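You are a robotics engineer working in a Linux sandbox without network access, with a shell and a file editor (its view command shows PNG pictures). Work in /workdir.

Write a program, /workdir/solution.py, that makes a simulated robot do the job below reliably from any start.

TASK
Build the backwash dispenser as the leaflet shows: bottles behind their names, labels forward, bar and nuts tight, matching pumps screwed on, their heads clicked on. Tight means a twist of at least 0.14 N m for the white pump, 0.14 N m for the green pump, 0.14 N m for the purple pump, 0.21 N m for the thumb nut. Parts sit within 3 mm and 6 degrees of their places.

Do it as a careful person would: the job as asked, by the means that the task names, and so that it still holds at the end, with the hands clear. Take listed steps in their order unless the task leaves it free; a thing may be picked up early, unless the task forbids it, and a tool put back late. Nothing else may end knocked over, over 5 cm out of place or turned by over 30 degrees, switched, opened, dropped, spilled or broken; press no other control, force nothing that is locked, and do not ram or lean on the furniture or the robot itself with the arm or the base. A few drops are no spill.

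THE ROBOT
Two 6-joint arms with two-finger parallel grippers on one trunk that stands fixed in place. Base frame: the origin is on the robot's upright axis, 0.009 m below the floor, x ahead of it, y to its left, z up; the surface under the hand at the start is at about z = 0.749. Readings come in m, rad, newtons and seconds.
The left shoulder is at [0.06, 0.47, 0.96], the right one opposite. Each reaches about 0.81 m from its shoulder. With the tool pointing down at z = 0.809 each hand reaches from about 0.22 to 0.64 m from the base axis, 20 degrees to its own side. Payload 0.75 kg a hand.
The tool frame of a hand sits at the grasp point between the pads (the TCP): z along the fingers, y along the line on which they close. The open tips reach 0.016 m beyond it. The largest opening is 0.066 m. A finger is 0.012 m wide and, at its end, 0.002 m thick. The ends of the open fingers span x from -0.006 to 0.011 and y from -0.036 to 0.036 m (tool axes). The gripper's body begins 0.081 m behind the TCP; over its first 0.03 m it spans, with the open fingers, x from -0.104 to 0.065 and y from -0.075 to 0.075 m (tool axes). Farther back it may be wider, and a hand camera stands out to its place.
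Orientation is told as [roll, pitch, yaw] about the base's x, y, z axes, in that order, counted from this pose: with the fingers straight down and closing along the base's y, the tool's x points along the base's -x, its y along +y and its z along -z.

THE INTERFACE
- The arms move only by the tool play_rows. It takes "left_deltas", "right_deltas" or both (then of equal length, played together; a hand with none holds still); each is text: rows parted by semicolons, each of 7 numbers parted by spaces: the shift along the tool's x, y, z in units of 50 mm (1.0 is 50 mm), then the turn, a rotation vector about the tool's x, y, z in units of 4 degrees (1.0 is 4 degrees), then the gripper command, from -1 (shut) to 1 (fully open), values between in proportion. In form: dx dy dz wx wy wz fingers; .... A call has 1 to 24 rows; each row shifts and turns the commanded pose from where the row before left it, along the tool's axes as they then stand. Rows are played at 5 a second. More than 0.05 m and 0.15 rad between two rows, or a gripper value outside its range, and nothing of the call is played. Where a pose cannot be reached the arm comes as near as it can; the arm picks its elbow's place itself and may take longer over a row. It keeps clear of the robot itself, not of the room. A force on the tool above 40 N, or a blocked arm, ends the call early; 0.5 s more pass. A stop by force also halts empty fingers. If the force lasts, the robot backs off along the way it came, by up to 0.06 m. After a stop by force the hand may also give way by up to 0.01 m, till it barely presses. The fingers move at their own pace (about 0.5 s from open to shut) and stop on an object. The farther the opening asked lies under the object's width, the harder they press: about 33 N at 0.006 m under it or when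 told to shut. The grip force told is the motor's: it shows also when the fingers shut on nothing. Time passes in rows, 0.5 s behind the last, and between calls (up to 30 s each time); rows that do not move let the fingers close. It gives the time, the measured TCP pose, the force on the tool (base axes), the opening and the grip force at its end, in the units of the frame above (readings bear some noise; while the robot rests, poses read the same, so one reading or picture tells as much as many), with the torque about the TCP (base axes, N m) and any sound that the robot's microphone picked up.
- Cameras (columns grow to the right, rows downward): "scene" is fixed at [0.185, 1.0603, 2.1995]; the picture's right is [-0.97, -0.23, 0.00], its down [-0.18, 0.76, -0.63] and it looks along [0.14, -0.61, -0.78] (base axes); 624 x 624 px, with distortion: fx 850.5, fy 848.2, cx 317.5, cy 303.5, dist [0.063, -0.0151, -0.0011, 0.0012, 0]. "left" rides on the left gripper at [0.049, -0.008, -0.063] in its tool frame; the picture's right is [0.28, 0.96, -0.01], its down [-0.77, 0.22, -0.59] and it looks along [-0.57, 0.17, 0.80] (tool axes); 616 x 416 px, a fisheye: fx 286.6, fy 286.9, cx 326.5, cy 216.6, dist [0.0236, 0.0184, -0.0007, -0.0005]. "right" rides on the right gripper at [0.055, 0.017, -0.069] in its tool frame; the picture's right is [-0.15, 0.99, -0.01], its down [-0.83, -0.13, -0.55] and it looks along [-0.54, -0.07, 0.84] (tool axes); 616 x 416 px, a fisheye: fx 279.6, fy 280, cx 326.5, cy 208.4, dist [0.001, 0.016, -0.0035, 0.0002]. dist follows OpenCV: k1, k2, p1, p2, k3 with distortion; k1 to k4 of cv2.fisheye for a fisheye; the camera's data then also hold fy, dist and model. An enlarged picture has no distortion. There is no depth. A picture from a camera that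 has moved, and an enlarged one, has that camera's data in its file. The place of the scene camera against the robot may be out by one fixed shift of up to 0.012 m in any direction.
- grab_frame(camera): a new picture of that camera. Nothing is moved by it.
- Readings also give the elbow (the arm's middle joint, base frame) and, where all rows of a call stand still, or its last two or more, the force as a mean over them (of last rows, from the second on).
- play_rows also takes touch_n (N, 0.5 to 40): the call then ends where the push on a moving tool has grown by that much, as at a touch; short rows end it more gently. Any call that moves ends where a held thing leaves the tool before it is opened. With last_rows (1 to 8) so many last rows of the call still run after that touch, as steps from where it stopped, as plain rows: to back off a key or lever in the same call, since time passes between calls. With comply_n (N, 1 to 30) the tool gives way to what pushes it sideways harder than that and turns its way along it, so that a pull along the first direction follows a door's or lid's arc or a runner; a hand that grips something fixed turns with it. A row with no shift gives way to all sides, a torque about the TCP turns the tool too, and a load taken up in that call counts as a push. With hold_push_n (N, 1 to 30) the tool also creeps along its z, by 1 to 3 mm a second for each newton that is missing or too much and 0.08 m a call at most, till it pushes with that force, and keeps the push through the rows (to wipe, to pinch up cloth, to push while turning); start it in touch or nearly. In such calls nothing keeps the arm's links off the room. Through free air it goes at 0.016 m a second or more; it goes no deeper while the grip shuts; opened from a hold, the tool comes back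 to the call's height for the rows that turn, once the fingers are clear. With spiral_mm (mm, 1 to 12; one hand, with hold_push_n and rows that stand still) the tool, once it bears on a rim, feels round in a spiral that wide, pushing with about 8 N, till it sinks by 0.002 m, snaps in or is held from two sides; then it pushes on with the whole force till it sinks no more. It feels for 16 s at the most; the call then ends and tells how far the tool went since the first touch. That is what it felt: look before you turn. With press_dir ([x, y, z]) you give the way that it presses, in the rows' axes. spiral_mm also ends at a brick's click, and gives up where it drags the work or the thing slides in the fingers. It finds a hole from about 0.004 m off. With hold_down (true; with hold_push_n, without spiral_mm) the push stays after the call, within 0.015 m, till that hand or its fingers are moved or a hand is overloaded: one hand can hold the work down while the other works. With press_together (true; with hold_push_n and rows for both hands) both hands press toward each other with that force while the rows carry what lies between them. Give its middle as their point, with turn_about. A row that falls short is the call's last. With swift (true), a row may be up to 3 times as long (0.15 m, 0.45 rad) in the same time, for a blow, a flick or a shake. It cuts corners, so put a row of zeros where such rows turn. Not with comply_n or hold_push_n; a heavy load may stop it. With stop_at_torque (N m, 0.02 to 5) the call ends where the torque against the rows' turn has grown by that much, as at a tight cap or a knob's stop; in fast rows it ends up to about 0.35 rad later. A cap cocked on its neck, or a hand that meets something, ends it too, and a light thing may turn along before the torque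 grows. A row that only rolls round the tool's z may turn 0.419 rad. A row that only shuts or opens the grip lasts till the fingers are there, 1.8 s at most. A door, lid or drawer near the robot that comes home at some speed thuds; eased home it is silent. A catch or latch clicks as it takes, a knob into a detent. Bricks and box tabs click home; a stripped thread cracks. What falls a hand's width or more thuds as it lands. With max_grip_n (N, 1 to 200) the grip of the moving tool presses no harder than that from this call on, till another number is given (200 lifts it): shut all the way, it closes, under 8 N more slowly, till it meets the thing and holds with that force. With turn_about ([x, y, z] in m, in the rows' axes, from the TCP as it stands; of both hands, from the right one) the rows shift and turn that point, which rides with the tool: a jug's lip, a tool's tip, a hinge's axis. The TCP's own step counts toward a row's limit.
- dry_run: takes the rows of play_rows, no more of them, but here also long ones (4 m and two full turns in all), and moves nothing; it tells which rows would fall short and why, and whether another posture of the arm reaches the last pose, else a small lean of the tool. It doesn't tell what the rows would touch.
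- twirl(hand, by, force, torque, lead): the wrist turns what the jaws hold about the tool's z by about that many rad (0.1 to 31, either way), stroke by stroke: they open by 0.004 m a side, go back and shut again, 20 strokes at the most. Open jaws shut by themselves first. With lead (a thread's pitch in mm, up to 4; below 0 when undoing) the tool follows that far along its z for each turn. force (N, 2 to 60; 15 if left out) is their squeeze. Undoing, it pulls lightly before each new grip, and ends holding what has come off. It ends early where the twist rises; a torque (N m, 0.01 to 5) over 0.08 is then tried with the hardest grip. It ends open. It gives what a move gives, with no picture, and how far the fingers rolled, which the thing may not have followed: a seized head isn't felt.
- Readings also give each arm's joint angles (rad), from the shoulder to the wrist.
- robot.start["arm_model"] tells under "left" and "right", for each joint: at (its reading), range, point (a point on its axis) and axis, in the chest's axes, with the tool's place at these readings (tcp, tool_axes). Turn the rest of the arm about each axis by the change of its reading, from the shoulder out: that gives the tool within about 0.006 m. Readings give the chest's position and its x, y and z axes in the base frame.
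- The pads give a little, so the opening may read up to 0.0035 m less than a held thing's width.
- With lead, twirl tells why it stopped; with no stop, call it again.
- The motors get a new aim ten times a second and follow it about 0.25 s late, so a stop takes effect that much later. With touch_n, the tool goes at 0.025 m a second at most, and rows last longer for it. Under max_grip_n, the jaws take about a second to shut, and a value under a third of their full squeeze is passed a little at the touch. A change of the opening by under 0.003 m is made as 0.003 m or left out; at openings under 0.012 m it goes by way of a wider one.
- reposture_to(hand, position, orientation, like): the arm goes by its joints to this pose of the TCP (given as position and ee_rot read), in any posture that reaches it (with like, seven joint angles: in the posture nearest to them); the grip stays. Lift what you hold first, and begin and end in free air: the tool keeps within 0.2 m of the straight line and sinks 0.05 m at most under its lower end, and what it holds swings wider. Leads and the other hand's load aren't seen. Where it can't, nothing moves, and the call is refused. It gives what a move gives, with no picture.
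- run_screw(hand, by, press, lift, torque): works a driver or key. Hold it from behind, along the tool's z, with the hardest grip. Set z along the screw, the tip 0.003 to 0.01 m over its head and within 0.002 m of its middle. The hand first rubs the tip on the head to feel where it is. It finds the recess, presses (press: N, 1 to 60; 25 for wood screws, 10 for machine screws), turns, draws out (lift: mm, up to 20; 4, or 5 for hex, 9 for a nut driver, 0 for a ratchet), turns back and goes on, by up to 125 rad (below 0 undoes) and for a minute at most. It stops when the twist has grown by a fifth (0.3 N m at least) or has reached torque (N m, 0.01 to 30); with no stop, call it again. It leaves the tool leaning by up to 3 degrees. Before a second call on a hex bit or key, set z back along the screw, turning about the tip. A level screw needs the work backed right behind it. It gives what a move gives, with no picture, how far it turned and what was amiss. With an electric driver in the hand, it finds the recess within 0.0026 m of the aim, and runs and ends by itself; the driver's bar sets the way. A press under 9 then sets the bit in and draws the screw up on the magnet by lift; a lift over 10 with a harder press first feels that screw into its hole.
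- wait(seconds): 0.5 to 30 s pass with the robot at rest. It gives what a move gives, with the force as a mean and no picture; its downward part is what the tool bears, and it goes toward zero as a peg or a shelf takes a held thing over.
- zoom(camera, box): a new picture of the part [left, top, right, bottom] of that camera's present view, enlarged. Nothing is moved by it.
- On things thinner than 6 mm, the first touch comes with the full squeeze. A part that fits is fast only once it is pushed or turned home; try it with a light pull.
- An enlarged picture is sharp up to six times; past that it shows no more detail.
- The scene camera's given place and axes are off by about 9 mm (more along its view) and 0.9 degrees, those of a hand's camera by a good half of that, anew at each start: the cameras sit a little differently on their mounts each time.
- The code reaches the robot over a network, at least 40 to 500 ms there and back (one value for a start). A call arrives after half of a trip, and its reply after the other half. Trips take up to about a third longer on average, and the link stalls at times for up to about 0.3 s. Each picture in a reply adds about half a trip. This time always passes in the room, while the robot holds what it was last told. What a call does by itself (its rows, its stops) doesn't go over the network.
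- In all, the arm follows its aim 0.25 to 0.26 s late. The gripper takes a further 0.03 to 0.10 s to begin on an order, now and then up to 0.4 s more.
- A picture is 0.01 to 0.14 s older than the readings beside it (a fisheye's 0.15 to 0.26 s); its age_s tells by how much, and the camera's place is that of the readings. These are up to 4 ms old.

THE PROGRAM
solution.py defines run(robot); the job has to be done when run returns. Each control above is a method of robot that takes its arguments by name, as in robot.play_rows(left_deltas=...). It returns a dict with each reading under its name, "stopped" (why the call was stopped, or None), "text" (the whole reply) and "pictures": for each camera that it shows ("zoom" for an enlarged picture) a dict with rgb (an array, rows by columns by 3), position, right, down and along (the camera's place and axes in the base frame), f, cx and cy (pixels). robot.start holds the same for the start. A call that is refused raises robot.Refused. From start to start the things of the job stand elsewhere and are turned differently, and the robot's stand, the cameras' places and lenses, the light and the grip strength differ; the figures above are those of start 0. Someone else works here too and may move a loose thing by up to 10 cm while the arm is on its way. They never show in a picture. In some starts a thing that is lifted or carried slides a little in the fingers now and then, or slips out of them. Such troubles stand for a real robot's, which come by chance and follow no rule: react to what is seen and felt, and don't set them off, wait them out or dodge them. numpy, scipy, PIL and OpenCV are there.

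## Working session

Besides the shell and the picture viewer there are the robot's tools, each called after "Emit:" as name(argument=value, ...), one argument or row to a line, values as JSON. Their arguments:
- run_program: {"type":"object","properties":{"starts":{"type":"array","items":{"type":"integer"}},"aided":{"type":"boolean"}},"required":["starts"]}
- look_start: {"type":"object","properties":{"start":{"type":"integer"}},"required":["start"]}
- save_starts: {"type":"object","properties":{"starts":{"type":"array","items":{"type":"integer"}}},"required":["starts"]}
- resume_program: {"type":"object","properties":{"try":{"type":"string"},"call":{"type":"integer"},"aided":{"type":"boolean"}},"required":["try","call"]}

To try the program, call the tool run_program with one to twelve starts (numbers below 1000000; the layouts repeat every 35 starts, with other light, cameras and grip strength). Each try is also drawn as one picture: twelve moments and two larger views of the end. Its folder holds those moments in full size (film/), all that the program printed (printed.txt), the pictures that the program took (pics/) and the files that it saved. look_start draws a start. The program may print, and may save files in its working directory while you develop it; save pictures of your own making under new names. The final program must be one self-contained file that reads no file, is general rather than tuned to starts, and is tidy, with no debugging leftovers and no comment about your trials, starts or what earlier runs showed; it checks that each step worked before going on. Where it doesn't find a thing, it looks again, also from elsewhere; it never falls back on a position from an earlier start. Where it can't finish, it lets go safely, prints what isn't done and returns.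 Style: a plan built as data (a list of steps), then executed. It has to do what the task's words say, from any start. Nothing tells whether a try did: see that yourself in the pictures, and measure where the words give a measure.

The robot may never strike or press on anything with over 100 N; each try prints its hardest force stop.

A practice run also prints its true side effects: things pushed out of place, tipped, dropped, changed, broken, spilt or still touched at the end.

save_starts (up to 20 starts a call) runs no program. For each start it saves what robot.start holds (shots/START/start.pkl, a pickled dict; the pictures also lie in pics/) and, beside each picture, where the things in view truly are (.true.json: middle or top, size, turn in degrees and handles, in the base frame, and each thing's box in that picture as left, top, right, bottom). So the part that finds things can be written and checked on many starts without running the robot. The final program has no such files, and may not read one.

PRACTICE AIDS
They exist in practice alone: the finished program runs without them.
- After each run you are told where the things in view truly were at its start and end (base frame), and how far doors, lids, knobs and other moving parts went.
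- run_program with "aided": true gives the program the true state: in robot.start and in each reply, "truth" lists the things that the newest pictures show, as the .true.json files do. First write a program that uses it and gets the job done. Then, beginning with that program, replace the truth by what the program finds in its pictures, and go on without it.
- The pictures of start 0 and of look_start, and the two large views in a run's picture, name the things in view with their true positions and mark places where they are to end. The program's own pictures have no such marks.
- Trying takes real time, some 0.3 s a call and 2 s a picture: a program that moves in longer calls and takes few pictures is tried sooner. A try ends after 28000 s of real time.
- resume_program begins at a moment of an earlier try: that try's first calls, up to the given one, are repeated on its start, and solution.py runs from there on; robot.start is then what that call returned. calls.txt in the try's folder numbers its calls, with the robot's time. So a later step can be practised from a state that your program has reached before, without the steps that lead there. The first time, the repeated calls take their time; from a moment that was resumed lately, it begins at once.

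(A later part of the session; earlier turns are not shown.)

```bash
cd /workdir && wc -l src/*.py && cat src/f_bench.py
```

```text
   183 src/a_base.py
   399 src/b_arm.py
   142 src/c_calib.py
   240 src/d_model.py
   166 src/e_fit.py
   437 src/f_bench.py
   379 src/g_plan.py
   209 src/h_rig.py
   390 src/i_moves.py
   193 src/j_job.py
  2738 total


# ---------------------------------------------------------------- what stands on the table

GREENNESS = {"white": 0.01, "green": 0.18, "purple": -0.22}  # beyond that of the table
TINTS = np.float32([[1 / 3, 1 / 3, 1 / 3], [-0.5, 1, -0.5], [1, 0, -1]]).T  # brighter, greener, redder than the table
PAINTS = {"white": (0.35, 0.01, 0.075), "green": (-0.05, 0.19, 0.08), "purple": (-0.35, -0.26, -0.18),
          "bar": (-0.9, 0, -0.03)}
PAINTED_RING = {"bottle": (17, 86), "pump": (9, 11), "head": (7, 13)}  # radius and height of a ring inside it, mm
TABLE_WIDTH = 1.295
BORNE_OUT = 0.42  # the least share of a thing's edges that has to show


def greenness(points, view, things):
    """How much greener than grey each of the points looks that the view shows."""
    return sample(view.log, view.project(points))[view.sees(points, things)] @ TINTS[:, 1]


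def likeness(tint, paint):
    return np.exp(-0.5 * np.sum(((tint - paint) / ([0.18, 0.02, 0.025] + 0.22 * np.abs(paint))) ** 2, -1))


def painted(view, part, table):
    """How much each pixel looks like the part, going by the given points on the table. A nut only glitters."""
    if part.kind == "nut":
        grey, width = view.log.mean(-1), 0.008 * view.f / np.median(norm(table - view.eye))
        glitter = cv2.GaussianBlur(np.abs(grey - cv2.GaussianBlur(grey, (0, 0), width / 4)), (0, 0), width / 3)
        return np.clip((glitter - np.median(sample(glitter, view.project(table)))) / 0.025, 0, 1)
    tint = (view.log - np.median(sample(view.log, view.project(table)), 0)) @ TINTS
    paint = likeness(tint, PAINTS[part.colour or part.kind])
    return paint / (paint + likeness(tint, np.zeros(3)) + 0.01)


class Stain:
    """For each cell of the room over the table, how surely the views show a part's paint there on no known thing."""

    CELL = 0.004
    CELLS = (150, 360, 44)

    def __init__(self, bench, views, part):
        points = part.shape.edges(np.array([10.0, 0, 0])) * part.size
        points = points[norm(points - part.core) < (0.02 if part.kind == "pump" else 1)]  # its tube is bare
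        self.points, self.core = points - 0.002 * unit(points - part.core), part.core
        self.radius = min(np.median(norm(self.points - part.core)), 0.04)
        self.corner, self.cells = np.array([0.15, -0.72, bench.height - self.CELL]), np.zeros(self.CELLS, np.float32)
        floor = self.corner + self.CELL * np.insert(np.stack(np.indices(self.CELLS[:2]), -1), 2, 1, -1)
        over_table = bench.in_from_edge(floor) > 0.012
        propped = np.minimum(bench.base.distance(floor), bench.fixtures["stand"].distance(floor)) < 0.05
        self.within = over_table[..., None] & (propped[..., None] | (np.arange(self.CELLS[2]) < 16))
        table = floor[over_table][::7]
        for view in views:
            votes = self.votes(view, part, table[view.sees(table, bench.things)], bench.things)
            votes /= sum(norm(other.eye - view.eye) < 0.001 for other in views) ** 0.3
            for level in range(1, self.CELLS[2]):
                corner = self.corner + UP * level * self.CELL
                self.cells[..., level] += view.from_above(votes, corner, self.CELL, self.CELLS[:2])
        self.cells = np.clip(self.cells / 3, -1, 1)

    @staticmethod
    def votes(view, part, table, things):
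        if len(table) < 20:
            return np.zeros(view.free.shape, np.float32)
        covered, explained = np.zeros((2, *view.free.shape), np.uint8)
        for thing in things:
            alike = part.colour in (None, thing.colour) or thing.kind == "leaflet" \
                or part.colour == "white" and thing.kind in ("pump", "nut")
            for hull, mask in itertools.product(thing.shape.hulls, [covered] + [explained] * alike):
                view.fill(mask, thing.outer(hull), 1)
        paint = painted(view, part, table)
        return np.float32(view.free * (paint * (1 - explained) - (1 - paint) * (1.5 - 1.3 * covered)))

    def under(self, poses):
        """How much paint lies where the part would be, for each of the poses."""
        cells = np.moveaxis(carried(poses, self.points) - self.corner, -1, 0) / self.CELL
        return ndimage.map_coordinates(self.cells, cells, order=1, cval=-1).mean(-1)

    def blots(self):
        """The middles of blots of about the part's size, the strongest first."""
        cells = np.maximum(self.cells, 0) ** 2 * self.within
        blurred = ndimage.gaussian_filter(cells, 0.6 * self.radius / self.CELL, mode="constant")
        peaks = np.argwhere((blurred == ndimage.maximum_filter(blurred, 15)) & (blurred > 0.02))
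        return list(self.corner + self.CELL * peaks[np.argsort(-blurred[tuple(peaks.T)])])

    def poses(self, middle, count):
        """Poses, each unlike the others, that lay the part into the blot at middle."""
        chance = np.random.default_rng(0)
        poses, merits = np.array([frame(middle)] * 300), np.full(300, -np.inf)
        for scatter in np.geomspace(3, 0.02, 70):
            trials = poses.copy()
            trials[:, :3, :3] = poses[:, :3, :3] @ Rotation.from_rotvec(chance.normal(0, scatter, (300, 3))).as_matrix()
            trials[:, :3, 3] += chance.normal(0, 0.02 * min(scatter, 0.3), (300, 3))
            found = self.under(trials @ frame(-self.core))
            poses[found > merits], merits = trials[found > merits], np.maximum(found, merits)
        poses = poses[np.argsort(-merits)] @ frame(-self.core)
        return list(poses[np.sort(np.unique(np.round(5 * poses[:, :3, 2]), axis=0, return_index=True)[1])[:count]])


def swing_of(thing):
    """How freely a search may turn the thing about each of its axes: the less, the farther it reaches from it."""
    squares = np.mean((thing.shape.points - thing.core) ** 2, 0)
    return np.minimum(0.03 / np.sqrt(squares.sum() - squares), 1)


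def free_play(thing):
    """The spread for fitting a thing that may lie in any way."""
    spread = leeway(0.004, 0.004)
    spread[3:6, 3:6] = 0.15 * thing.pose[:3, :3] * swing_of(thing)
    return spread


def varied(thing, chance):
    """A pose that might have been mistaken for the thing's."""
    turn = rot([np.pi * (chance.random() < 0.3), 0, 0]) @ rot(chance.normal(0, [0.2, 0.2, 0.8]) * swing_of(thing) ** 2)
    shift = chance.normal(0, 0.003, 3)
    if thing.kind == "bar":  # one of its holes looks like the next
        shift[0] += chance.integers(-1, 2) * thing.size * PITCH / 1000
    return thing.pose @ frame(thing.core + shift, turn) @ frame(-thing.core)


LABEL = np.stack(np.meshgrid(np.arange(-16, 17), -26, np.arange(46, 76)), -1)[0] / 1000


def bottle_side(bottle, side):
    """Points where a label would be on that side of the bottle, counted from the front, and the side's normal."""
    turn = rot_z(side * np.pi / 2)
    return bottle.outer(LABEL.reshape(-1, 3) @ turn.T), -bottle.pose[:3, :3] @ turn[:, 1]


def lettering(bottle, side, views, others):
    """From -1 (blank) to 1 (printed), what the views show of a side of a bottle. Coarse or grazing ones count less."""
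    points, normal = bottle_side(bottle, side)
    total, weight = 0.0, 0.0
    for view in views:
        way = view.eye - points.mean(0)
        seen = cv2.erode(np.uint8(view.sees(points, others)).reshape(LABEL.shape[:2]), np.ones((11, 11))).ravel() > 0
        detail = view.f * (way @ normal) / (way @ way)
        trust = np.clip((detail - 200) / 250, 0, 1) * np.clip((unit(way) @ normal - 0.1) / 0.25, 0, 1)
        if trust and seen.mean() > 0.7:
            patch = sample(view.log, view.project(points)).mean(-1).reshape(LABEL.shape[:2])
            fine = np.percentile(np.abs(patch - cv2.GaussianBlur(patch, (0, 0), 2.5)).ravel()[seen], 65)
            total, weight = total + trust * np.clip((fine - 0.015) / 0.007, -1, 1), weight + trust
    return total / max(weight, 1)


def face_spout_forward(head, views, others):
    """Turn the head's frame to where the spout shows, between two edges, if that is clearly not at its front."""
    spout = Shape()
    for side in (-1, 1):
        spout.line([0, -14, 16.7], [0, -28, 16.7], 10, 2.9 * side)

    def clearness(pose):
        trial, total = Thing("spout", pose, head.size, spout), 0.0
        for view in views:
            points = trial.outer(spout.edges(trial.inner(view.eye)))
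            seen, pixels = view.sees(points, others).reshape(2, -1).all(0), view.project(points)
            reach = 2 + int(0.0005 * view.f / norm(view.eye - head.place))
            clear = nearest_edges(view, pixels, unit(pixels - np.roll(pixels, 10, 0)), reach)[1].reshape(2, -1)
            cap_and_spout = np.vstack([head.outer([0, 0, 0.018]), points.reshape(2, -1, 3).mean(0)])
            paint = sample(view.log, view.project(cap_and_spout))
            total += np.sum(seen * clear.min(0) / (1 + norm(paint[1:] - paint[0]) ** 2))
        return total

    views = [view for view in views if view.sees(head.outer(head.shape.points)).any()]
    best = max((head.pose @ frame(axes=rot_z(yaw)) for yaw in np.arange(0, 2 * np.pi, 0.06)), key=clearness)
    if clearness(best) > 1.2 * clearness(head.pose) + 1:
        head.pose = best


def name_plates(base, side):
    """Points on the three name plates, were they on that side (-1: front, 1: back) of the base."""
    return np.array([base.outer(np.array([[slot * PITCH + x, side * 36.1, z] for x in range(-28, 29, 4)
                                          for z in (18, 22, 26)]) / 1000) for slot in (-1, 0, 1)])


def colours_of_names(base, side, view, things):
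    """The colours of the name plates on that side of the base, along its x. None if none show there."""
    values = [np.median(greenness(plate, view, things)) for plate in name_plates(base, side)]
    if not np.diff(np.sort(values)).min() > 0.06:
        return None
    return [sorted(GREENNESS, key=GREENNESS.get)[rank] for rank in np.argsort(np.argsort(values))]


def normal_of(points):
    return np.linalg.svd(points - points.mean(0), full_matrices=False)[2][2]


def in_one_plane(points):
    """The largest set of the points that lies in one plane."""
    chance = np.random.default_rng(0)
    trios = (chance.choice(points, 3, replace=False) for _ in range(300))
    return max((points[np.abs((points - trio[0]) @ normal_of(trio)) < 0.005] for trio in trios), key=len)


class Bench:
    """The table and all that is known to stand on it."""

    def __init__(self):
        self.height, self.size = 0.74, 1.0
        self.edges = np.zeros((0, 3))  # a place (x, y, 1) times a row is its distance in from an edge of the table
        robot = Shape().box([-600, -130, 812], [600, 360, 842]).rod(-470, 70, 842, 1000).rod(470, 70, 842, 1000)
        self.fixtures = {"robot": Thing("robot", frame([0.06, 0, 0], rot_z(np.pi / 2)), shape=robot)}
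        self.parts = [Thing(kind) for kind in ("base", "bar", "stud", "stud", "nut", "nut")]
        self.parts += [Thing(kind, colour=colour) for kind in PAINTED_RING for colour in GREENNESS]
        self.base = self.one("base")
        for part in self.parts[1:]:
            host = {"pump": "bottle", "head": "pump"}.get(part.kind)
            part.host = self.one(host, part.colour) if host else self.base
        for stud, nut, along in zip(self.all("stud"), self.all("nut"), (-POST, POST)):
            stud.along, stud.mounted, nut.host = along, True, stud
        self.missing = [part for part in self.parts if not part.mounted]

    @property
    def things(self):
        unplaced = self.missing + (self.riders(self.base) if self.base in self.missing else [])
        return [*self.fixtures.values(), *(part for part in self.parts if part not in unplaced)]

    @property
    def is_known(self):
        return all(part.pose is not None for part in self.parts)

    def all(self, kind):
        return [part for part in self.parts if part.kind == kind]

    def one(self, kind, colour=None):
        return next(part for part in self.all(kind) if part.colour == colour)

    def but(self, *things):
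        return [thing for thing in self.things if thing not in things]

    def riders(self, thing):
        """All that is mounted on the thing, or on what is mounted on it."""
        direct = [part for part in self.parts if part.mounted and part.host is thing]
        return direct + [rider for part in direct for rider in self.riders(part)]

    def move(self, thing, pose):
        for rider in self.riders(thing):
            rider.pose = pose @ inverse(thing.pose) @ rider.pose
        thing.pose = pose

    def refit(self, thing, views, spread, guesses=(), least=BORNE_OUT, head_start=0.015):
        """Fit the thing to the views, from its pose or from the guesses, of which the first gets a head start.

        False, and no change, if the views don't show it.
        """
        shape, others = thing.shape, self.but(thing)
        if thing is self.base and all(bottle.mounted for bottle in self.all("bottle")) and not self.one("bar").mounted:
            shape, others = loaded_base_shape(), self.but(thing, *self.all("bottle"))
        trials = [Thing(thing.kind, pose, thing.size, shape) for pose in guesses or [thing.pose]]
        supports = [fit(trial, views, spread, others) for trial in trials]
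        seen = max(supports) > least
        if seen:
            supports[0] += head_start
            self.move(thing, trials[np.argmax(supports)].pose)
        return seen

    def make_out(self, thing, views, spread):
        """Refit a thing that stands free. A head may have spun round."""
        if thing.kind == "head" and self.refit(thing, views, spread):
            face_spout_forward(thing, views, self.but(thing))
            spread = spread * [0.3, 0.3, 0.3, 1, 1, 1, 1]
        return self.refit(thing, views, spread)

    def in_from_edge(self, points):
        return np.min(points[..., :2] @ self.edges[:, :2].T + self.edges[:, 2], -1, initial=1.0)

    def places(self, spacing):
        """A grid of places on the table."""
        grid = np.stack(np.meshgrid(np.arange(0.27, 0.63, spacing), np.arange(-0.55, 0.56, spacing), self.height), -1)
        return grid[self.in_from_edge(grid) > 0.01]

    def has_room_for(self, thing):
        core = thing.outer([[0, 0, 0.01]])
        return self.in_from_edge(core)[0] > -0.02 and all(other.distance(core)[0] > 0.006 for other in self.things)

    def search(self, overhead, kind, stance):
        """What may be things of a kind that rest in that stance, clear of the known things, and how well each shows."""
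        spread = leeway(0.003, 0.003, 0.04) if tilt_of(stance) < 0.1 else leeway(0.003, 0.001, 0.08, 0.02)
        if self.base.pose is None:
            spread = leeway(0.008, 0.008, 0.04, size=0.05)
        poses = overhead.candidates(kind, shifted(stance, UP * self.height), self.size)
        trials = filter(self.has_room_for, (Thing(kind, pose, self.size) for pose in poses))
        for thing in itertools.islice(trials, 3 if kind in ("base", "bar") else 20):
            if fit(thing, overhead.views, spread, self.things) > 0.5 * BORNE_OUT:
                if kind == "head":
                    face_spout_forward(thing, overhead.views, self.things)
                support = fit(thing, overhead.views, 0.3 * spread, self.things)
                thing.colour = self.colour_of(thing, overhead.views)
                yield support * self.in_sight(thing, overhead.views), thing

    def colour_of(self, thing, views):
        """The thing's colour, if its kind has one. The table shows what cast the light and each camera give."""
        if thing.kind not in PAINTED_RING:
            return None
        ring, values = thing.outer(Shape().circle(0, *PAINTED_RING[thing.kind], 12).points), [0.0]
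        for view in views:
            if len(table := greenness(self.places(0.03), view, self.things)) > 10:
                values.extend(greenness(ring, view, self.things) - np.median(table))
        return min(GREENNESS, key=lambda colour: abs(GREENNESS[colour] - np.median(values)))

    def search_at(self, part, views, place, hints):
        """The part as it best fits at that place, however it lies, and how well it shows.

        The best fits so far are varied again and again.
        """
        views = [view for view in views if view.sees(place + 0.02 * STAR).any()]
        stain, chance, found = Stain(self, views, part), np.random.default_rng(0), []
        poses = [hint.pose for hint in (*hints, part) if norm(hint.middle - place) < 0.02] + stain.poses(place, 16)
        while len(found) < 60 and (poses or found[0][0] > 0.3):
            thing = Thing(part.kind, poses.pop(0) if poses else varied(found[chance.integers(3)][1], chance), part.size)
            if part.kind == "bar" and thing.pose[2, 2] < 0:  # its two faces are alike
                thing.pose = thing.at(0, 0, 6) @ frame(axes=rot([np.pi, 0, 0]))
            fit(thing, views, free_play(thing), self.things)
            support = fit(thing, views, 0.35 * free_play(thing), self.things)
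            if part.kind == "head" and support > max([0.4] + [merit - 0.15 for merit, _ in found]):
                face_spout_forward(thing, views, self.things)
                support = fit(thing, views, leeway(0.001, 0.001, 0.03, 0.03), self.things)
            paint = 1 if self.stands_plainly(thing, part, views, support) else stain.under(thing.pose[None])[0]
            found.append((self.in_sight(thing, views) * support - self.overlap(thing) + min(paint - 0.05, 0), thing))
            found.sort(key=lambda entry: -entry[0])
            if found[0][0] > 0.78:
                break
        return found[0]

    def stands_plainly(self, thing, part, views, support):
        """Whether the thing stands on the table and is the part by its outline and hue, however pale it looks."""
        stands = tilt_of(thing.pose) < 0.1 and abs(thing.bottom - self.height) < 0.004
        return stands and support > KINDS[part.kind].shows and self.colour_of(thing, views) == part.colour

    def overlap(self, thing):
        """About what share of the thing would be inside the table or inside other things."""
        points = thing.outer(thing.shape.points)
        inside = np.any([other.distance(points) == 0 for other in self.but(self.fixtures["rest"])], 0)
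        return inside.mean() + 15 * max(self.height - 0.004 - thing.bottom, 0)

    def in_sight(self, thing, views):
        """Whether the views add up to at least one full view of the thing."""
        return sum(view.sees(thing.outer(thing.shape.points), self.things).mean() for view in views) > 1

    def waiting(self, kind):
        return frame(UP * KINDS[kind].waits_at * self.size / 1000)

    def find_standing(self, overhead, kinds, strictness):
        """Find missing parts that stand as laid out. Of several kinds that fit in one place, the best seen wins."""
        sightings = [sighting for kind in kinds if any(part.kind == kind for part in self.missing)
                     for sighting in self.search(overhead, kind, self.waiting(kind))]
        for support, found in sorted(sightings, key=lambda sighting: -sighting[0]):
            wanted = [part for part in self.missing if (part.kind, part.colour) == (found.kind, found.colour)]
            if wanted and support > strictness * KINDS[found.kind].shows and self.has_room_for(found):
                self.enter(wanted[0], found)

    def hints_at(self, part, overhead):
        """What on the table looks somewhat like the part, standing or lying, the likeliest first."""
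        kind = KINDS[part.kind]
        stances = [self.waiting(part.kind)] + [resting(part.kind, self.size, *fall) for fall in kind.falls]
        sightings = [sighting for stance in stances for sighting in self.search(overhead, part.kind, stance)]
        return [found for support, found in sorted(sightings, key=lambda sighting: -sighting[0])
                if support > 0.75 * kind.shows and found.colour == part.colour]

    def confirm(self, views, parts, strictness):
        """See which of these parts, as far as they are loose, are still about where they were last seen."""
        for part in parts:
            if part.pose is not None and not part.mounted and not part.is_over_seat:
                least = strictness * KINDS[part.kind].shows if part in self.missing else BORNE_OUT
                spread = leeway(0.008, 0.001, 0.05) if part is self.base else leeway(0.002, 0.001, 0.02)
                self.missing = [other for other in self.missing if other is not part]
                if not self.refit(part, views, spread, least=least):
                    self.lose(part)

    def lose(self, *parts):
        """Note that these parts have to be looked for. One that is fast on the base is wherever the base is."""
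        for part in (self.base if part.engaged else part for part in parts):
            if part not in self.missing:
                part.mounted = False
                self.missing.append(part)

    def enter(self, part, found):
        """Note where a part was found. The first sight of some parts also tells of what they stand on."""
        first_sight = part.pose is None
        if first_sight:
            part.pose, part.size = found.pose, found.size
        if first_sight and part is self.base:
            self.height, self.size = part.place[2], part.size
            for stud in self.all("stud"):
                stud.pose, stud.size = stud.seat, part.size
        if first_sight and part.kind == "bar":
            self.fixtures["rest"] = Thing("rest", part.at(0, 0, -12), self.size, Shape().rod(0, 58, 0, 10))
        if "stand" not in self.fixtures and all(pump.pose is not None for pump in self.all("pump")):
            feet = np.array([pump.at(0, 0, -100)[:3, 3] for pump in self.all("pump")])
            shape = Shape().box([-95, -22, 0], [95, 22, 99]).box([-95, -30, 0], [95, 30, 8])
            pose = frame(feet.mean(0), rot_z(bearing(feet[0] - feet[1])))
            self.fixtures["stand"] = Thing("stand", pose, self.size, shape)
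        if part is self.base and part.pose[:, 0] @ found.pose[:, 0] < 0:
            found.pose = found.pose @ frame(axes=rot_z(np.pi))
        self.move(part, found.pose)
        self.missing.remove(part)
        part.prints = np.zeros(4)

    def find_leaflet(self, points):
        """The leaflet bears most of the feature points: it is the slab that they span."""
        points = points[(points[:, 2] > self.height + 0.02) & (norm(points[:, :2]) < 1.2)]
        points = in_one_plane(points)
        normal = normal_of(points) * -np.sign(normal_of(points)[0])
        across = unit(np.cross(UP, normal))
        pose = frame(points.mean(0), np.c_[across, np.cross(normal, across), normal])
        low, high = np.percentile(apply(inverse(pose), points) * 1000, [0.5, 99.5], axis=0)
        blank = max(25, 420 - (high - low)[0])
        shape = Shape().box(low - [blank, 200, 120], high + [blank, 25, 0])
        self.fixtures["leaflet"] = Thing("leaflet", pose, shape=shape)

    def find_edges(self, overhead):
        """The table's near edge is the clearest long line with all things behind it. Its sides are square to that."""
        edges = overhead.edges(self.height) * (overhead.places[..., 0] > 0.2)  # not the robot's own plate
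        across, middle = np.float32(np.pad(-edges.real, ((0, 1), (1, 1)))), np.array([0.45, 0.0, 0.0])

        def clearness(angle, offset, span=0.5):
            places = middle + (offset - middle @ heading(angle)) * heading(angle) \
                + np.linspace(-span, span, 100)[:, None] * heading(angle + np.pi / 2)
            cells = (places[:, :2] - Overhead.CORNER)[:, ::-1] / Overhead.CELL
            return np.cos(2 * angle) * sample(across, cells + [1, 0]).mean()

        def offsets(angle):
            return min(part.place @ heading(angle) for part in self.parts) - np.arange(0.02, 0.45, 0.002)

        lines = [(angle, offset) for angle in np.arange(-0.25, 0.25, 0.004) for offset in offsets(angle)]
        inward, near = max(lines, key=lambda line: clearness(*line))
        left = inward + np.pi / 2
        side = max(offsets(left), key=lambda at: clearness(left, at, 0.2) + clearness(left, at + TABLE_WIDTH, 0.2))
        right_edge = heading(left) - UP * side
        self.edges = np.array([heading(inward) - UP * near, right_edge, UP * TABLE_WIDTH - right_edge])

    def lean(self):
        """The turn about the table's middle that makes it level, going by the feet of the things on it."""
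        feet = np.array([thing.at(0, 0, -KINDS[thing.kind].waits_at)[:3, 3] for thing in self.parts
                         if thing.kind in ("base", "bottle", "pump", "head", "nut")])
        middle = feet.mean(0)
        slope = np.linalg.lstsq((feet - middle)[:, :2], (feet - middle)[:, 2], rcond=None)[0]
        return frame(middle, rot([-slope[1], slope[0], 0])) @ frame(-middle), middle[2]
```

```bash
cd /workdir && cat exp/t15.py && cat exp/ck.py && cat src/d_model.py
```

```text
exec(open('/workdir/exp/ck.py').read())
for n in sys.argv[1:]:
    rig,V,D=rcrig(n+'_at'); B=rig.bench; p=B.parts[D['part']]; t0=time.time(); s,t=B.search_at(p,V,D['place'],[]); B.enter(p,t)
    try: l=righting_leg(rig,p) if p.has_fallen else direct_leg(rig,p,p.seat); c='%.1f'%l.cost+('' if p.has_fallen else ' pick %.1f'%pick_costs(rig,p).min())
    except Setback: c='NONE'
    print(n,p,'%.2f'%s,np.int_(t.middle*1e3),'t%.0f'%np.degrees(tilt_of(t.pose)),[(np.int_(np.array(x['centre'])*1e3),x['tilt']) for x in D['truth'] if x['name'].endswith(p.kind) and (p.colour or '') in x['name']],c,'%.0fs'%(time.time()-t0),flush=True)
exec(open('/workdir/exp/sv.py').read())
np.set_printoptions(precision=1,suppress=True,linewidth=200)
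class FR: pass
def ckrig(name):
    r=FR(); r.start=pickle.load(open(([f for f in ['/workdir/shots/%s/start.pkl'%name.split('_')[0]] if glob.glob(f)]+['/workdir/shots/0/start.pkl'])[0],'rb')); rig=Rig(r); D=pickle.load(open('/workdir/cache/ck/%s.pkl'%name,'rb')); B=rig.bench
    for a,x in zip(rig.arms,D['arms']): a.errors,a.told_mount,a.lead,a.fingers=x
    rig.scene.errors=D['scene']; B.height,B.size,B.edges=D['B']; B.missing=[]
    for n,(P,s,d) in D['fix'].items(): sh=Shape(); sh.__dict__.update(d); B.fixtures[n]=Thing(n,P,s,sh)
    for t,d in zip(B.parts,D['parts']): t.__dict__.update({**d,'shape':t.shape,'host':None if d['host'] is None else B.parts[d['host']]})
    return rig
def topview(rig,extra=(),k=500):
    B=rig.bench; X,Y=np.meshgrid(np.arange(.85,0,-1/k),np.arange(.65,-.65,-1/k),indexing='ij'); P=np.stack([X,Y,X*0+B.height+.008],-1); im=np.full(X.shape+(3,),255,np.uint8)
    im[B.in_from_edge(P)<0]=200
    for a in rig.arms: im[np.abs(a.distance(P)-.55)<.6/k]=(255,150,0)
    for t in B.things+list(extra): im[np.minimum(t.distance(P),t.distance(P+UP*.008))<.001]={'bottle':(0,150,0),'bar':(0,0,0),'nut':(0,0,255),'head':(255,0,255),'base':(150,80,80)}.get(t.kind,(90,150,190))
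    return im
def loadcase(f):
    D=pickle.load(open(f,'rb')); rig=ckrig(D['ck']); c,k=D['lost'].split(); p=rig.bench.one(k,c); rig.bench.missing=[p]; p.mounted=False
    return rig,p,[mkview(v) for v in D['views']],D['truth']
CASES=sorted(glob.glob('/workdir/cache/case_*.pkl'))
MID={'bottle':[0,0,.059],'pump':[0,0,-.0254],'head':[0,-.0112,.0105],'nut':[0,0,.007]}
def allcases():
    for f in CASES: yield f[-12:-4],lambda f=f:loadcase(f)
    for n in range(35,41):
        for k in (0,1,5,6):
            def g(n=n,k=k):
                rig=ckrig('%d_9999.0'%n); B=rig.bench; D=pickle.load(open('/workdir/cache/drop%d.pkl'%n,'rb')); M=B.all('head')+B.all('nut')+B.all('pump')[:2]+B.all('bottle')[:2]
                for m,P in zip(M,pickle.load(open('/workdir/cache/dropposes%d.pkl'%n,'rb'))):
                    if P is None: B.missing.append(m)
                    else: m.pose=P
                B.lose(M[k]); return rig,M[k],[mkview(v) for v in D['views']],[t for t in D['truth'] if t['name'].endswith(M[k].kind) and M[k].colour in t['name']][0]
            yield 'drop%d_%d'%(n,k),g
def rcrig(name):
    f=name if '/' in name else sorted(glob.glob('/workdir/cache/rc/%s*.pkl'%name))[0]; D=pickle.load(open(f,'rb'))
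    r=FR(); r.start=pickle.load(open('/workdir/shots/0/start.pkl','rb')); rig=Rig(r); B=rig.bench
    for a,x in zip(rig.arms,D['arms']): a.errors,a.told_mount,a.lead,a.fingers=x
    rig.scene.errors=D['scene']; B.height,B.size,B.edges=D['B']; B.missing=[B.parts[k] for k in D['missing']]
    for n,(P,s,d) in D['fix'].items(): sh=Shape(); sh.__dict__.update(d); B.fixtures[n]=Thing(n,P,s,sh)
    for t,d in zip(B.parts,D['parts']): t.__dict__.update({**d,'shape':t.shape,'host':None if d['host'] is None else B.parts[d['host']]})
    return rig,[mkview(v) for v in D['views']],D


# ---------------------------------------------------------------- shapes

class Shape:
    """The edges and solids of a thing at its nominal size, in its own frame. Built from millimetres."""

    def __init__(self):
        self.points, self.tangents, self.radii = np.zeros((0, 3)), np.zeros((0, 3)), np.zeros(0)
        self.boxes, self.rods = [], []

    def add(self, points, tangents, radius=0.0):
        self.points = np.vstack([self.points, points / 1000])
        self.tangents = np.vstack([self.tangents, np.broadcast_to(unit(tangents), points.shape)])
        self.radii = np.append(self.radii, np.full(len(points), radius / 1000))
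        return self

    def line(self, a, b, count, radius=0.0):
        a, b = np.array(a, float), np.array(b, float)
        return self.add(a + (b - a) * (np.arange(count)[:, None] + 0.7) / (count + 0.4), b - a, radius)

    def rectangle(self, x, half_x, half_y, z, spacing, corner=0.0):
        for side in (-1, 1):
            self.line([x - half_x + corner, side * half_y, z], [x + half_x - corner, side * half_y, z],
                      round(2 * half_x / spacing))
            self.line([x + side * half_x, corner - half_y, z], [x + side * half_x, half_y - corner, z],
                      round(2 * half_y / spacing))
        return self

    def circle(self, x, radius, z, count):
        around = np.array([heading(a) for a in np.arange(count) * 2 * np.pi / count])
        return self.add(around * radius + [x, 0, z], np.cross(UP, around))

    def box(self, low, high):
        self.boxes.append((np.array(low) / 1000, np.array(high) / 1000))
        return self

    def rod(self, x, radius, bottom, top, count=0):
        """An upright cylinder, with count points on each side of its outline."""
        self.rods.append(np.array([x, radius, bottom, top]) / 1000)
        return self.line([x, 0, bottom], [x, 0, top], count, radius).line([x, 0, bottom], [x, 0, top], count, -radius)

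    def join(self, other, x, z):
        """Take in another shape, with its origin at x and z."""
        shift = np.array([x, 0, z]) / 1000
        self.boxes += [(low + shift, high + shift) for low, high in other.boxes]
        self.rods += [rod + shift[[0, 1, 2, 2]] for rod in other.rods]
        return self.add(1000 * (other.points + shift), other.tangents, 1000 * other.radii)

    def edges(self, eye):
        """The edge points. Those of round surfaces lie on the outline that is seen from eye."""
        across = np.cross(self.tangents, eye - self.points)
        sine = np.minimum(np.abs(self.radii) / np.maximum(norm(across), 1e-6), 1)[:, None]
        across = unit(across)
        return self.points + np.abs(self.radii[:, None]) * sine * np.cross(across, self.tangents) \
            + self.radii[:, None] * np.sqrt(1 - sine ** 2) * across

    def hides(self, points, eye, grow):
        """Which points have one of the solids, grown by grow, between them and eye."""
        way = eye - points
        way[np.abs(way) < 1e-9] = 1e-9
        hidden = np.zeros(len(points), bool)
        for low, high in self.boxes:
            a, b = (low - grow - points) / way, (high + grow - points) / way
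            hidden |= np.maximum(np.minimum(a, b).max(1), 0) < np.minimum(np.maximum(a, b).min(1), 1)
        flat = np.sum(way[:, :2] ** 2, 1)
        for x, radius, bottom, top in self.rods:
            off = points[:, :2] - [x, 0]
            nearest = -np.sum(off * way[:, :2], 1) / flat
            half = np.sqrt(np.maximum(nearest ** 2 - (np.sum(off ** 2, 1) - (radius + grow) ** 2) / flat, 0))
            a, b = (bottom - grow - points[:, 2]) / way[:, 2], (top + grow - points[:, 2]) / way[:, 2]
            hidden |= np.maximum(np.maximum(nearest - half, np.minimum(a, b)), 0) \
                < np.minimum(np.minimum(nearest + half, np.maximum(a, b)), 1)
        return hidden

    @cached_property
    def hulls(self):
        """For each solid, points that span it."""
        ring = np.array([heading(angle) for angle in np.arange(8) * np.pi / 4])
        return [np.array(list(itertools.product(*zip(low, high)))) for low, high in self.boxes] \
            + [np.vstack([radius * ring + [x, 0, z] for z in ends]) for x, radius, *ends in self.rods]

    def depth(self, up):
        """How far the shape reaches below its origin, if that direction is up."""
        aside = 10 * unit(np.cross(up, UP) + [1e-6, 0, 0])
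        return -np.min(np.vstack([self.edges(aside), *self.hulls]) @ up)

    def distance(self, points):
        """How far each point is from the nearest solid, counted up to 0.1 m."""
        corners = np.vstack(self.hulls)
        near = np.all((points > corners.min(0) - 0.1) & (points < corners.max(0) + 0.1), -1)
        distances, points = np.full(near.shape, 0.1), points[near]
        outside = [np.maximum(low - points, points - high) for low, high in self.boxes]
        outside += [np.stack([norm(points[:, :2] - [x, 0]) - radius, bottom - points[:, 2], points[:, 2] - top], 1)
                    for x, radius, bottom, top in self.rods]
        distances[near] = np.min([norm(np.maximum(d, 0)) for d in outside], axis=0, initial=0.1)
        return distances


PITCH, POST, BAR_SEAT, STUD_TOP = 75.0, 138.0, 103.0, 121.0  # on the base, in millimetres


def base_shape():
    shape = Shape().rectangle(0, 111.6, 35.9, 31.9, 7).box([-111.6, -35.9, 0], [111.6, 35.9, 31.9])
    shape.rectangle(0, 154.5, 41.8, 11.4, 14).box([-155, -42, 0], [155, 42, 11.4])
    for slot in (-1, 0, 1):
        shape.rectangle(slot * PITCH, 26.9, 26.9, 31.9, 7)
    for x in (-POST, POST):
        shape.rod(x, 7, 11.4, BAR_SEAT, 10).circle(x, 7, BAR_SEAT, 10)
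        shape.rod(x, 2.95, BAR_SEAT, STUD_TOP - 1.6, 5).circle(x, 2, STUD_TOP, 8)
    return shape


def bottle_shape():
    shape = Shape().box([-26.2, -21.8, 4], [26.2, 21.8, 85]).box([-21.8, -26.2, 4], [21.8, 26.2, 85])
    shape.box([-21.8, -21.8, 0], [21.8, 21.8, 89.4]).rod(0, 11.85, 90, 116.5, 8).rod(0, 10.7, 116, 117.9)
    for x, y, radius in itertools.product((-21.8, 21.8), (-21.8, 21.8), (-4, 4)):
        shape.line([x, y, 4], [x, y, 85], 10, radius)
        shape.line([x, y, 4], [-y, x, 4], 10, radius).line([x, y, 85], [-y, x, 85], 10, radius)
    shape.circle(0, 11.95, 90.3, 16).circle(0, 12, 106, 24)
    return shape.circle(0, 9.35, 117.9, 28).circle(0, 10.7, 117.9, 20)


def loaded_base_shape():
    shape = base_shape()
    for slot in (-1, 0, 1):
        shape.join(bottle_shape(), slot * PITCH, KINDS["bottle"].sits_at)
    return shape


def bar_shape():
    shape = Shape().rectangle(0, 152, 21, 6, 8).box([-152, -21, 0], [152, 21, 6])
    for slot in (-1, 0, 1):
        shape.circle(slot * PITCH, 13.5, 6, 24)
    return shape.circle(-POST, 3.5, 6, 8).circle(POST, 3.5, 6, 8)


def nut_shape():
    shape = Shape().rod(0, 7, 0, 3.8).rod(0, 13.5, 3.8, 12.9, 3).circle(0, 13.4, 3.8, 24).circle(0, 13.4, 12.9, 24)
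    return shape.circle(0, 12.96, 13.7, 32).circle(0, 3.3, 13.7, 20).circle(0, 7, 0, 24).circle(0, 3.3, 0, 16)


def pump_shape():
    shape = Shape().rod(0, 2, -85, -20, 8).rod(0, 5, -20, 0)
    shape.rod(0, 16.2, 0, 16, 5).circle(0, 16, 0.2, 24).circle(0, 15.7, 17.2, 30)
    shape.rod(0, 6.5, 17.2, 25.2, 3).circle(0, 6.5, 17.2, 8).circle(0, 6.5, 25.2, 12)
    return shape.rod(0, 3.35, 25.2, 32.9, 4).circle(0, 3.35, 25.2, 10).circle(0, 3.35, 32.9, 8).circle(0, 2.6, 34.2, 12)


def head_shape():
    shape = Shape().rod(0, 12.6, 16, 20).circle(0, 12.58, 20, 30).rod(0, 10.8, 0, 16, 6).circle(0, 10.8, 0, 20)
    for side in (-1, 1):
        shape.line([0, -14, 16.7], [0, -28, 16.7], 10, 2.9 * side)
    return shape.box([-2.3, -34, 14], [2.3, -10, 18.6]).circle(0, 4, 0, 12)


def stud_shape():
    return Shape().rod(0, 2.98, 0, 10.4, 9).circle(0, 2.98, 10.4, 12).circle(0, 2, 12, 16)


# The shape; the turn after which its edges look the same (0: round); the share of them that a survey bears out;
# in millimetres, the height of its bulk's middle over its foot, of its foot over the table where it waits, and of
# its foot over that of the thing that it is mounted on; the other ways in which it can come to rest on the table,
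# each as a turn about its own axis and a tilt.
Kind = namedtuple("Kind", "shape period shows core_at waits_at sits_at falls")
KINDS = {
    "base": Kind(base_shape(), np.pi, 0.5, 16, 0, None, []),
    "stud": Kind(stud_shape(), 0, None, 6, None, 109, []),
    "bottle": Kind(bottle_shape(), np.pi / 2, 0.5, 48, 0, 12, [(0, np.pi / 2)]),
    "bar": Kind(bar_shape(), np.pi, 0.62, 3, 12, BAR_SEAT, [(0, 0)]),
    "pump": Kind(pump_shape(), 0, 0.48, 9, 100, 105, [(0, np.pi / 2)]),
    "head": Kind(head_shape(), 2 * np.pi, 0.57, 11, 0, 25.3, [(0.3, 1.48), (np.pi - 0.3, 1.48), (0, np.pi)]),
    "nut": Kind(nut_shape(), 0, 0.61, 8.7, 0, 0, [(0, np.pi / 2), (0, np.pi)]),
}


def resting(kind, size, turn, tilt):
    """The pose of a thing that rests on the table, turned and tilted so, against the place under its foot."""
    axes = rot([0, tilt, 0]) @ rot_z(turn)
    return frame(UP * size * KINDS[kind].shape.depth(axes[2]), axes)


class Thing:
    """A thing's frame has its origin at the foot and z up; the front is toward -y."""

    def __init__(self, kind, pose=None, size=1.0, shape=None, colour=None):
        self.kind, self.pose, self.size, self.colour = kind, pose, size, colour
        self.shape = shape or KINDS[kind].shape
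        self.host, self.along = None, 0.0  # what it goes on, and where along that
        self.mounted, self.engaged = False, False  # whether it is on, and whether its thread or catch may have taken
        self.turned, self.taken_from = 0.0, None  # how far it has been screwed, and where it last stood on the table
        self.prints = np.zeros(4)  # for each side, how much speaks for a label on it

    def __str__(self):
        return f"{self.colour} {self.kind}" if self.colour else self.kind

    @property
    def place(self):
        return self.pose[:3, 3]

    @property
    def core(self):
        """The middle of its bulk, in its own frame."""
        return UP * KINDS[self.kind].core_at * self.size / 1000

    @property
    def middle(self):
        return apply(self.pose, self.core)

    @property
    def seat(self):
        return self.host.at(self.along, 0, KINDS[self.kind].sits_at)

    @property
    def bottom(self):
        return self.place[2] - self.size * self.shape.depth(self.pose[2, :3])

    @property
    def has_fallen(self):
        return tilt_of(self.pose) > 0.8

    @property
    def is_over_seat(self):
        return self.host is not None and norm(gap(self.seat, self.pose)[:2]) < 0.025

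    def at(self, x, y, z):
        """The frame at a place on the thing, given in millimetres of its nominal size."""
        return self.pose @ frame(np.array([x, y, z]) * self.size / 1000)

    def outer(self, points):
        return apply(self.pose, np.asarray(points) * self.size)

    def inner(self, points):
        return apply(inverse(self.pose), points) / self.size

    def hides(self, points, eye):
        return self.shape.hides(self.inner(points), self.inner(eye), -0.0006)

    def distance(self, points):
        return self.shape.distance(self.inner(points)) * self.size
```

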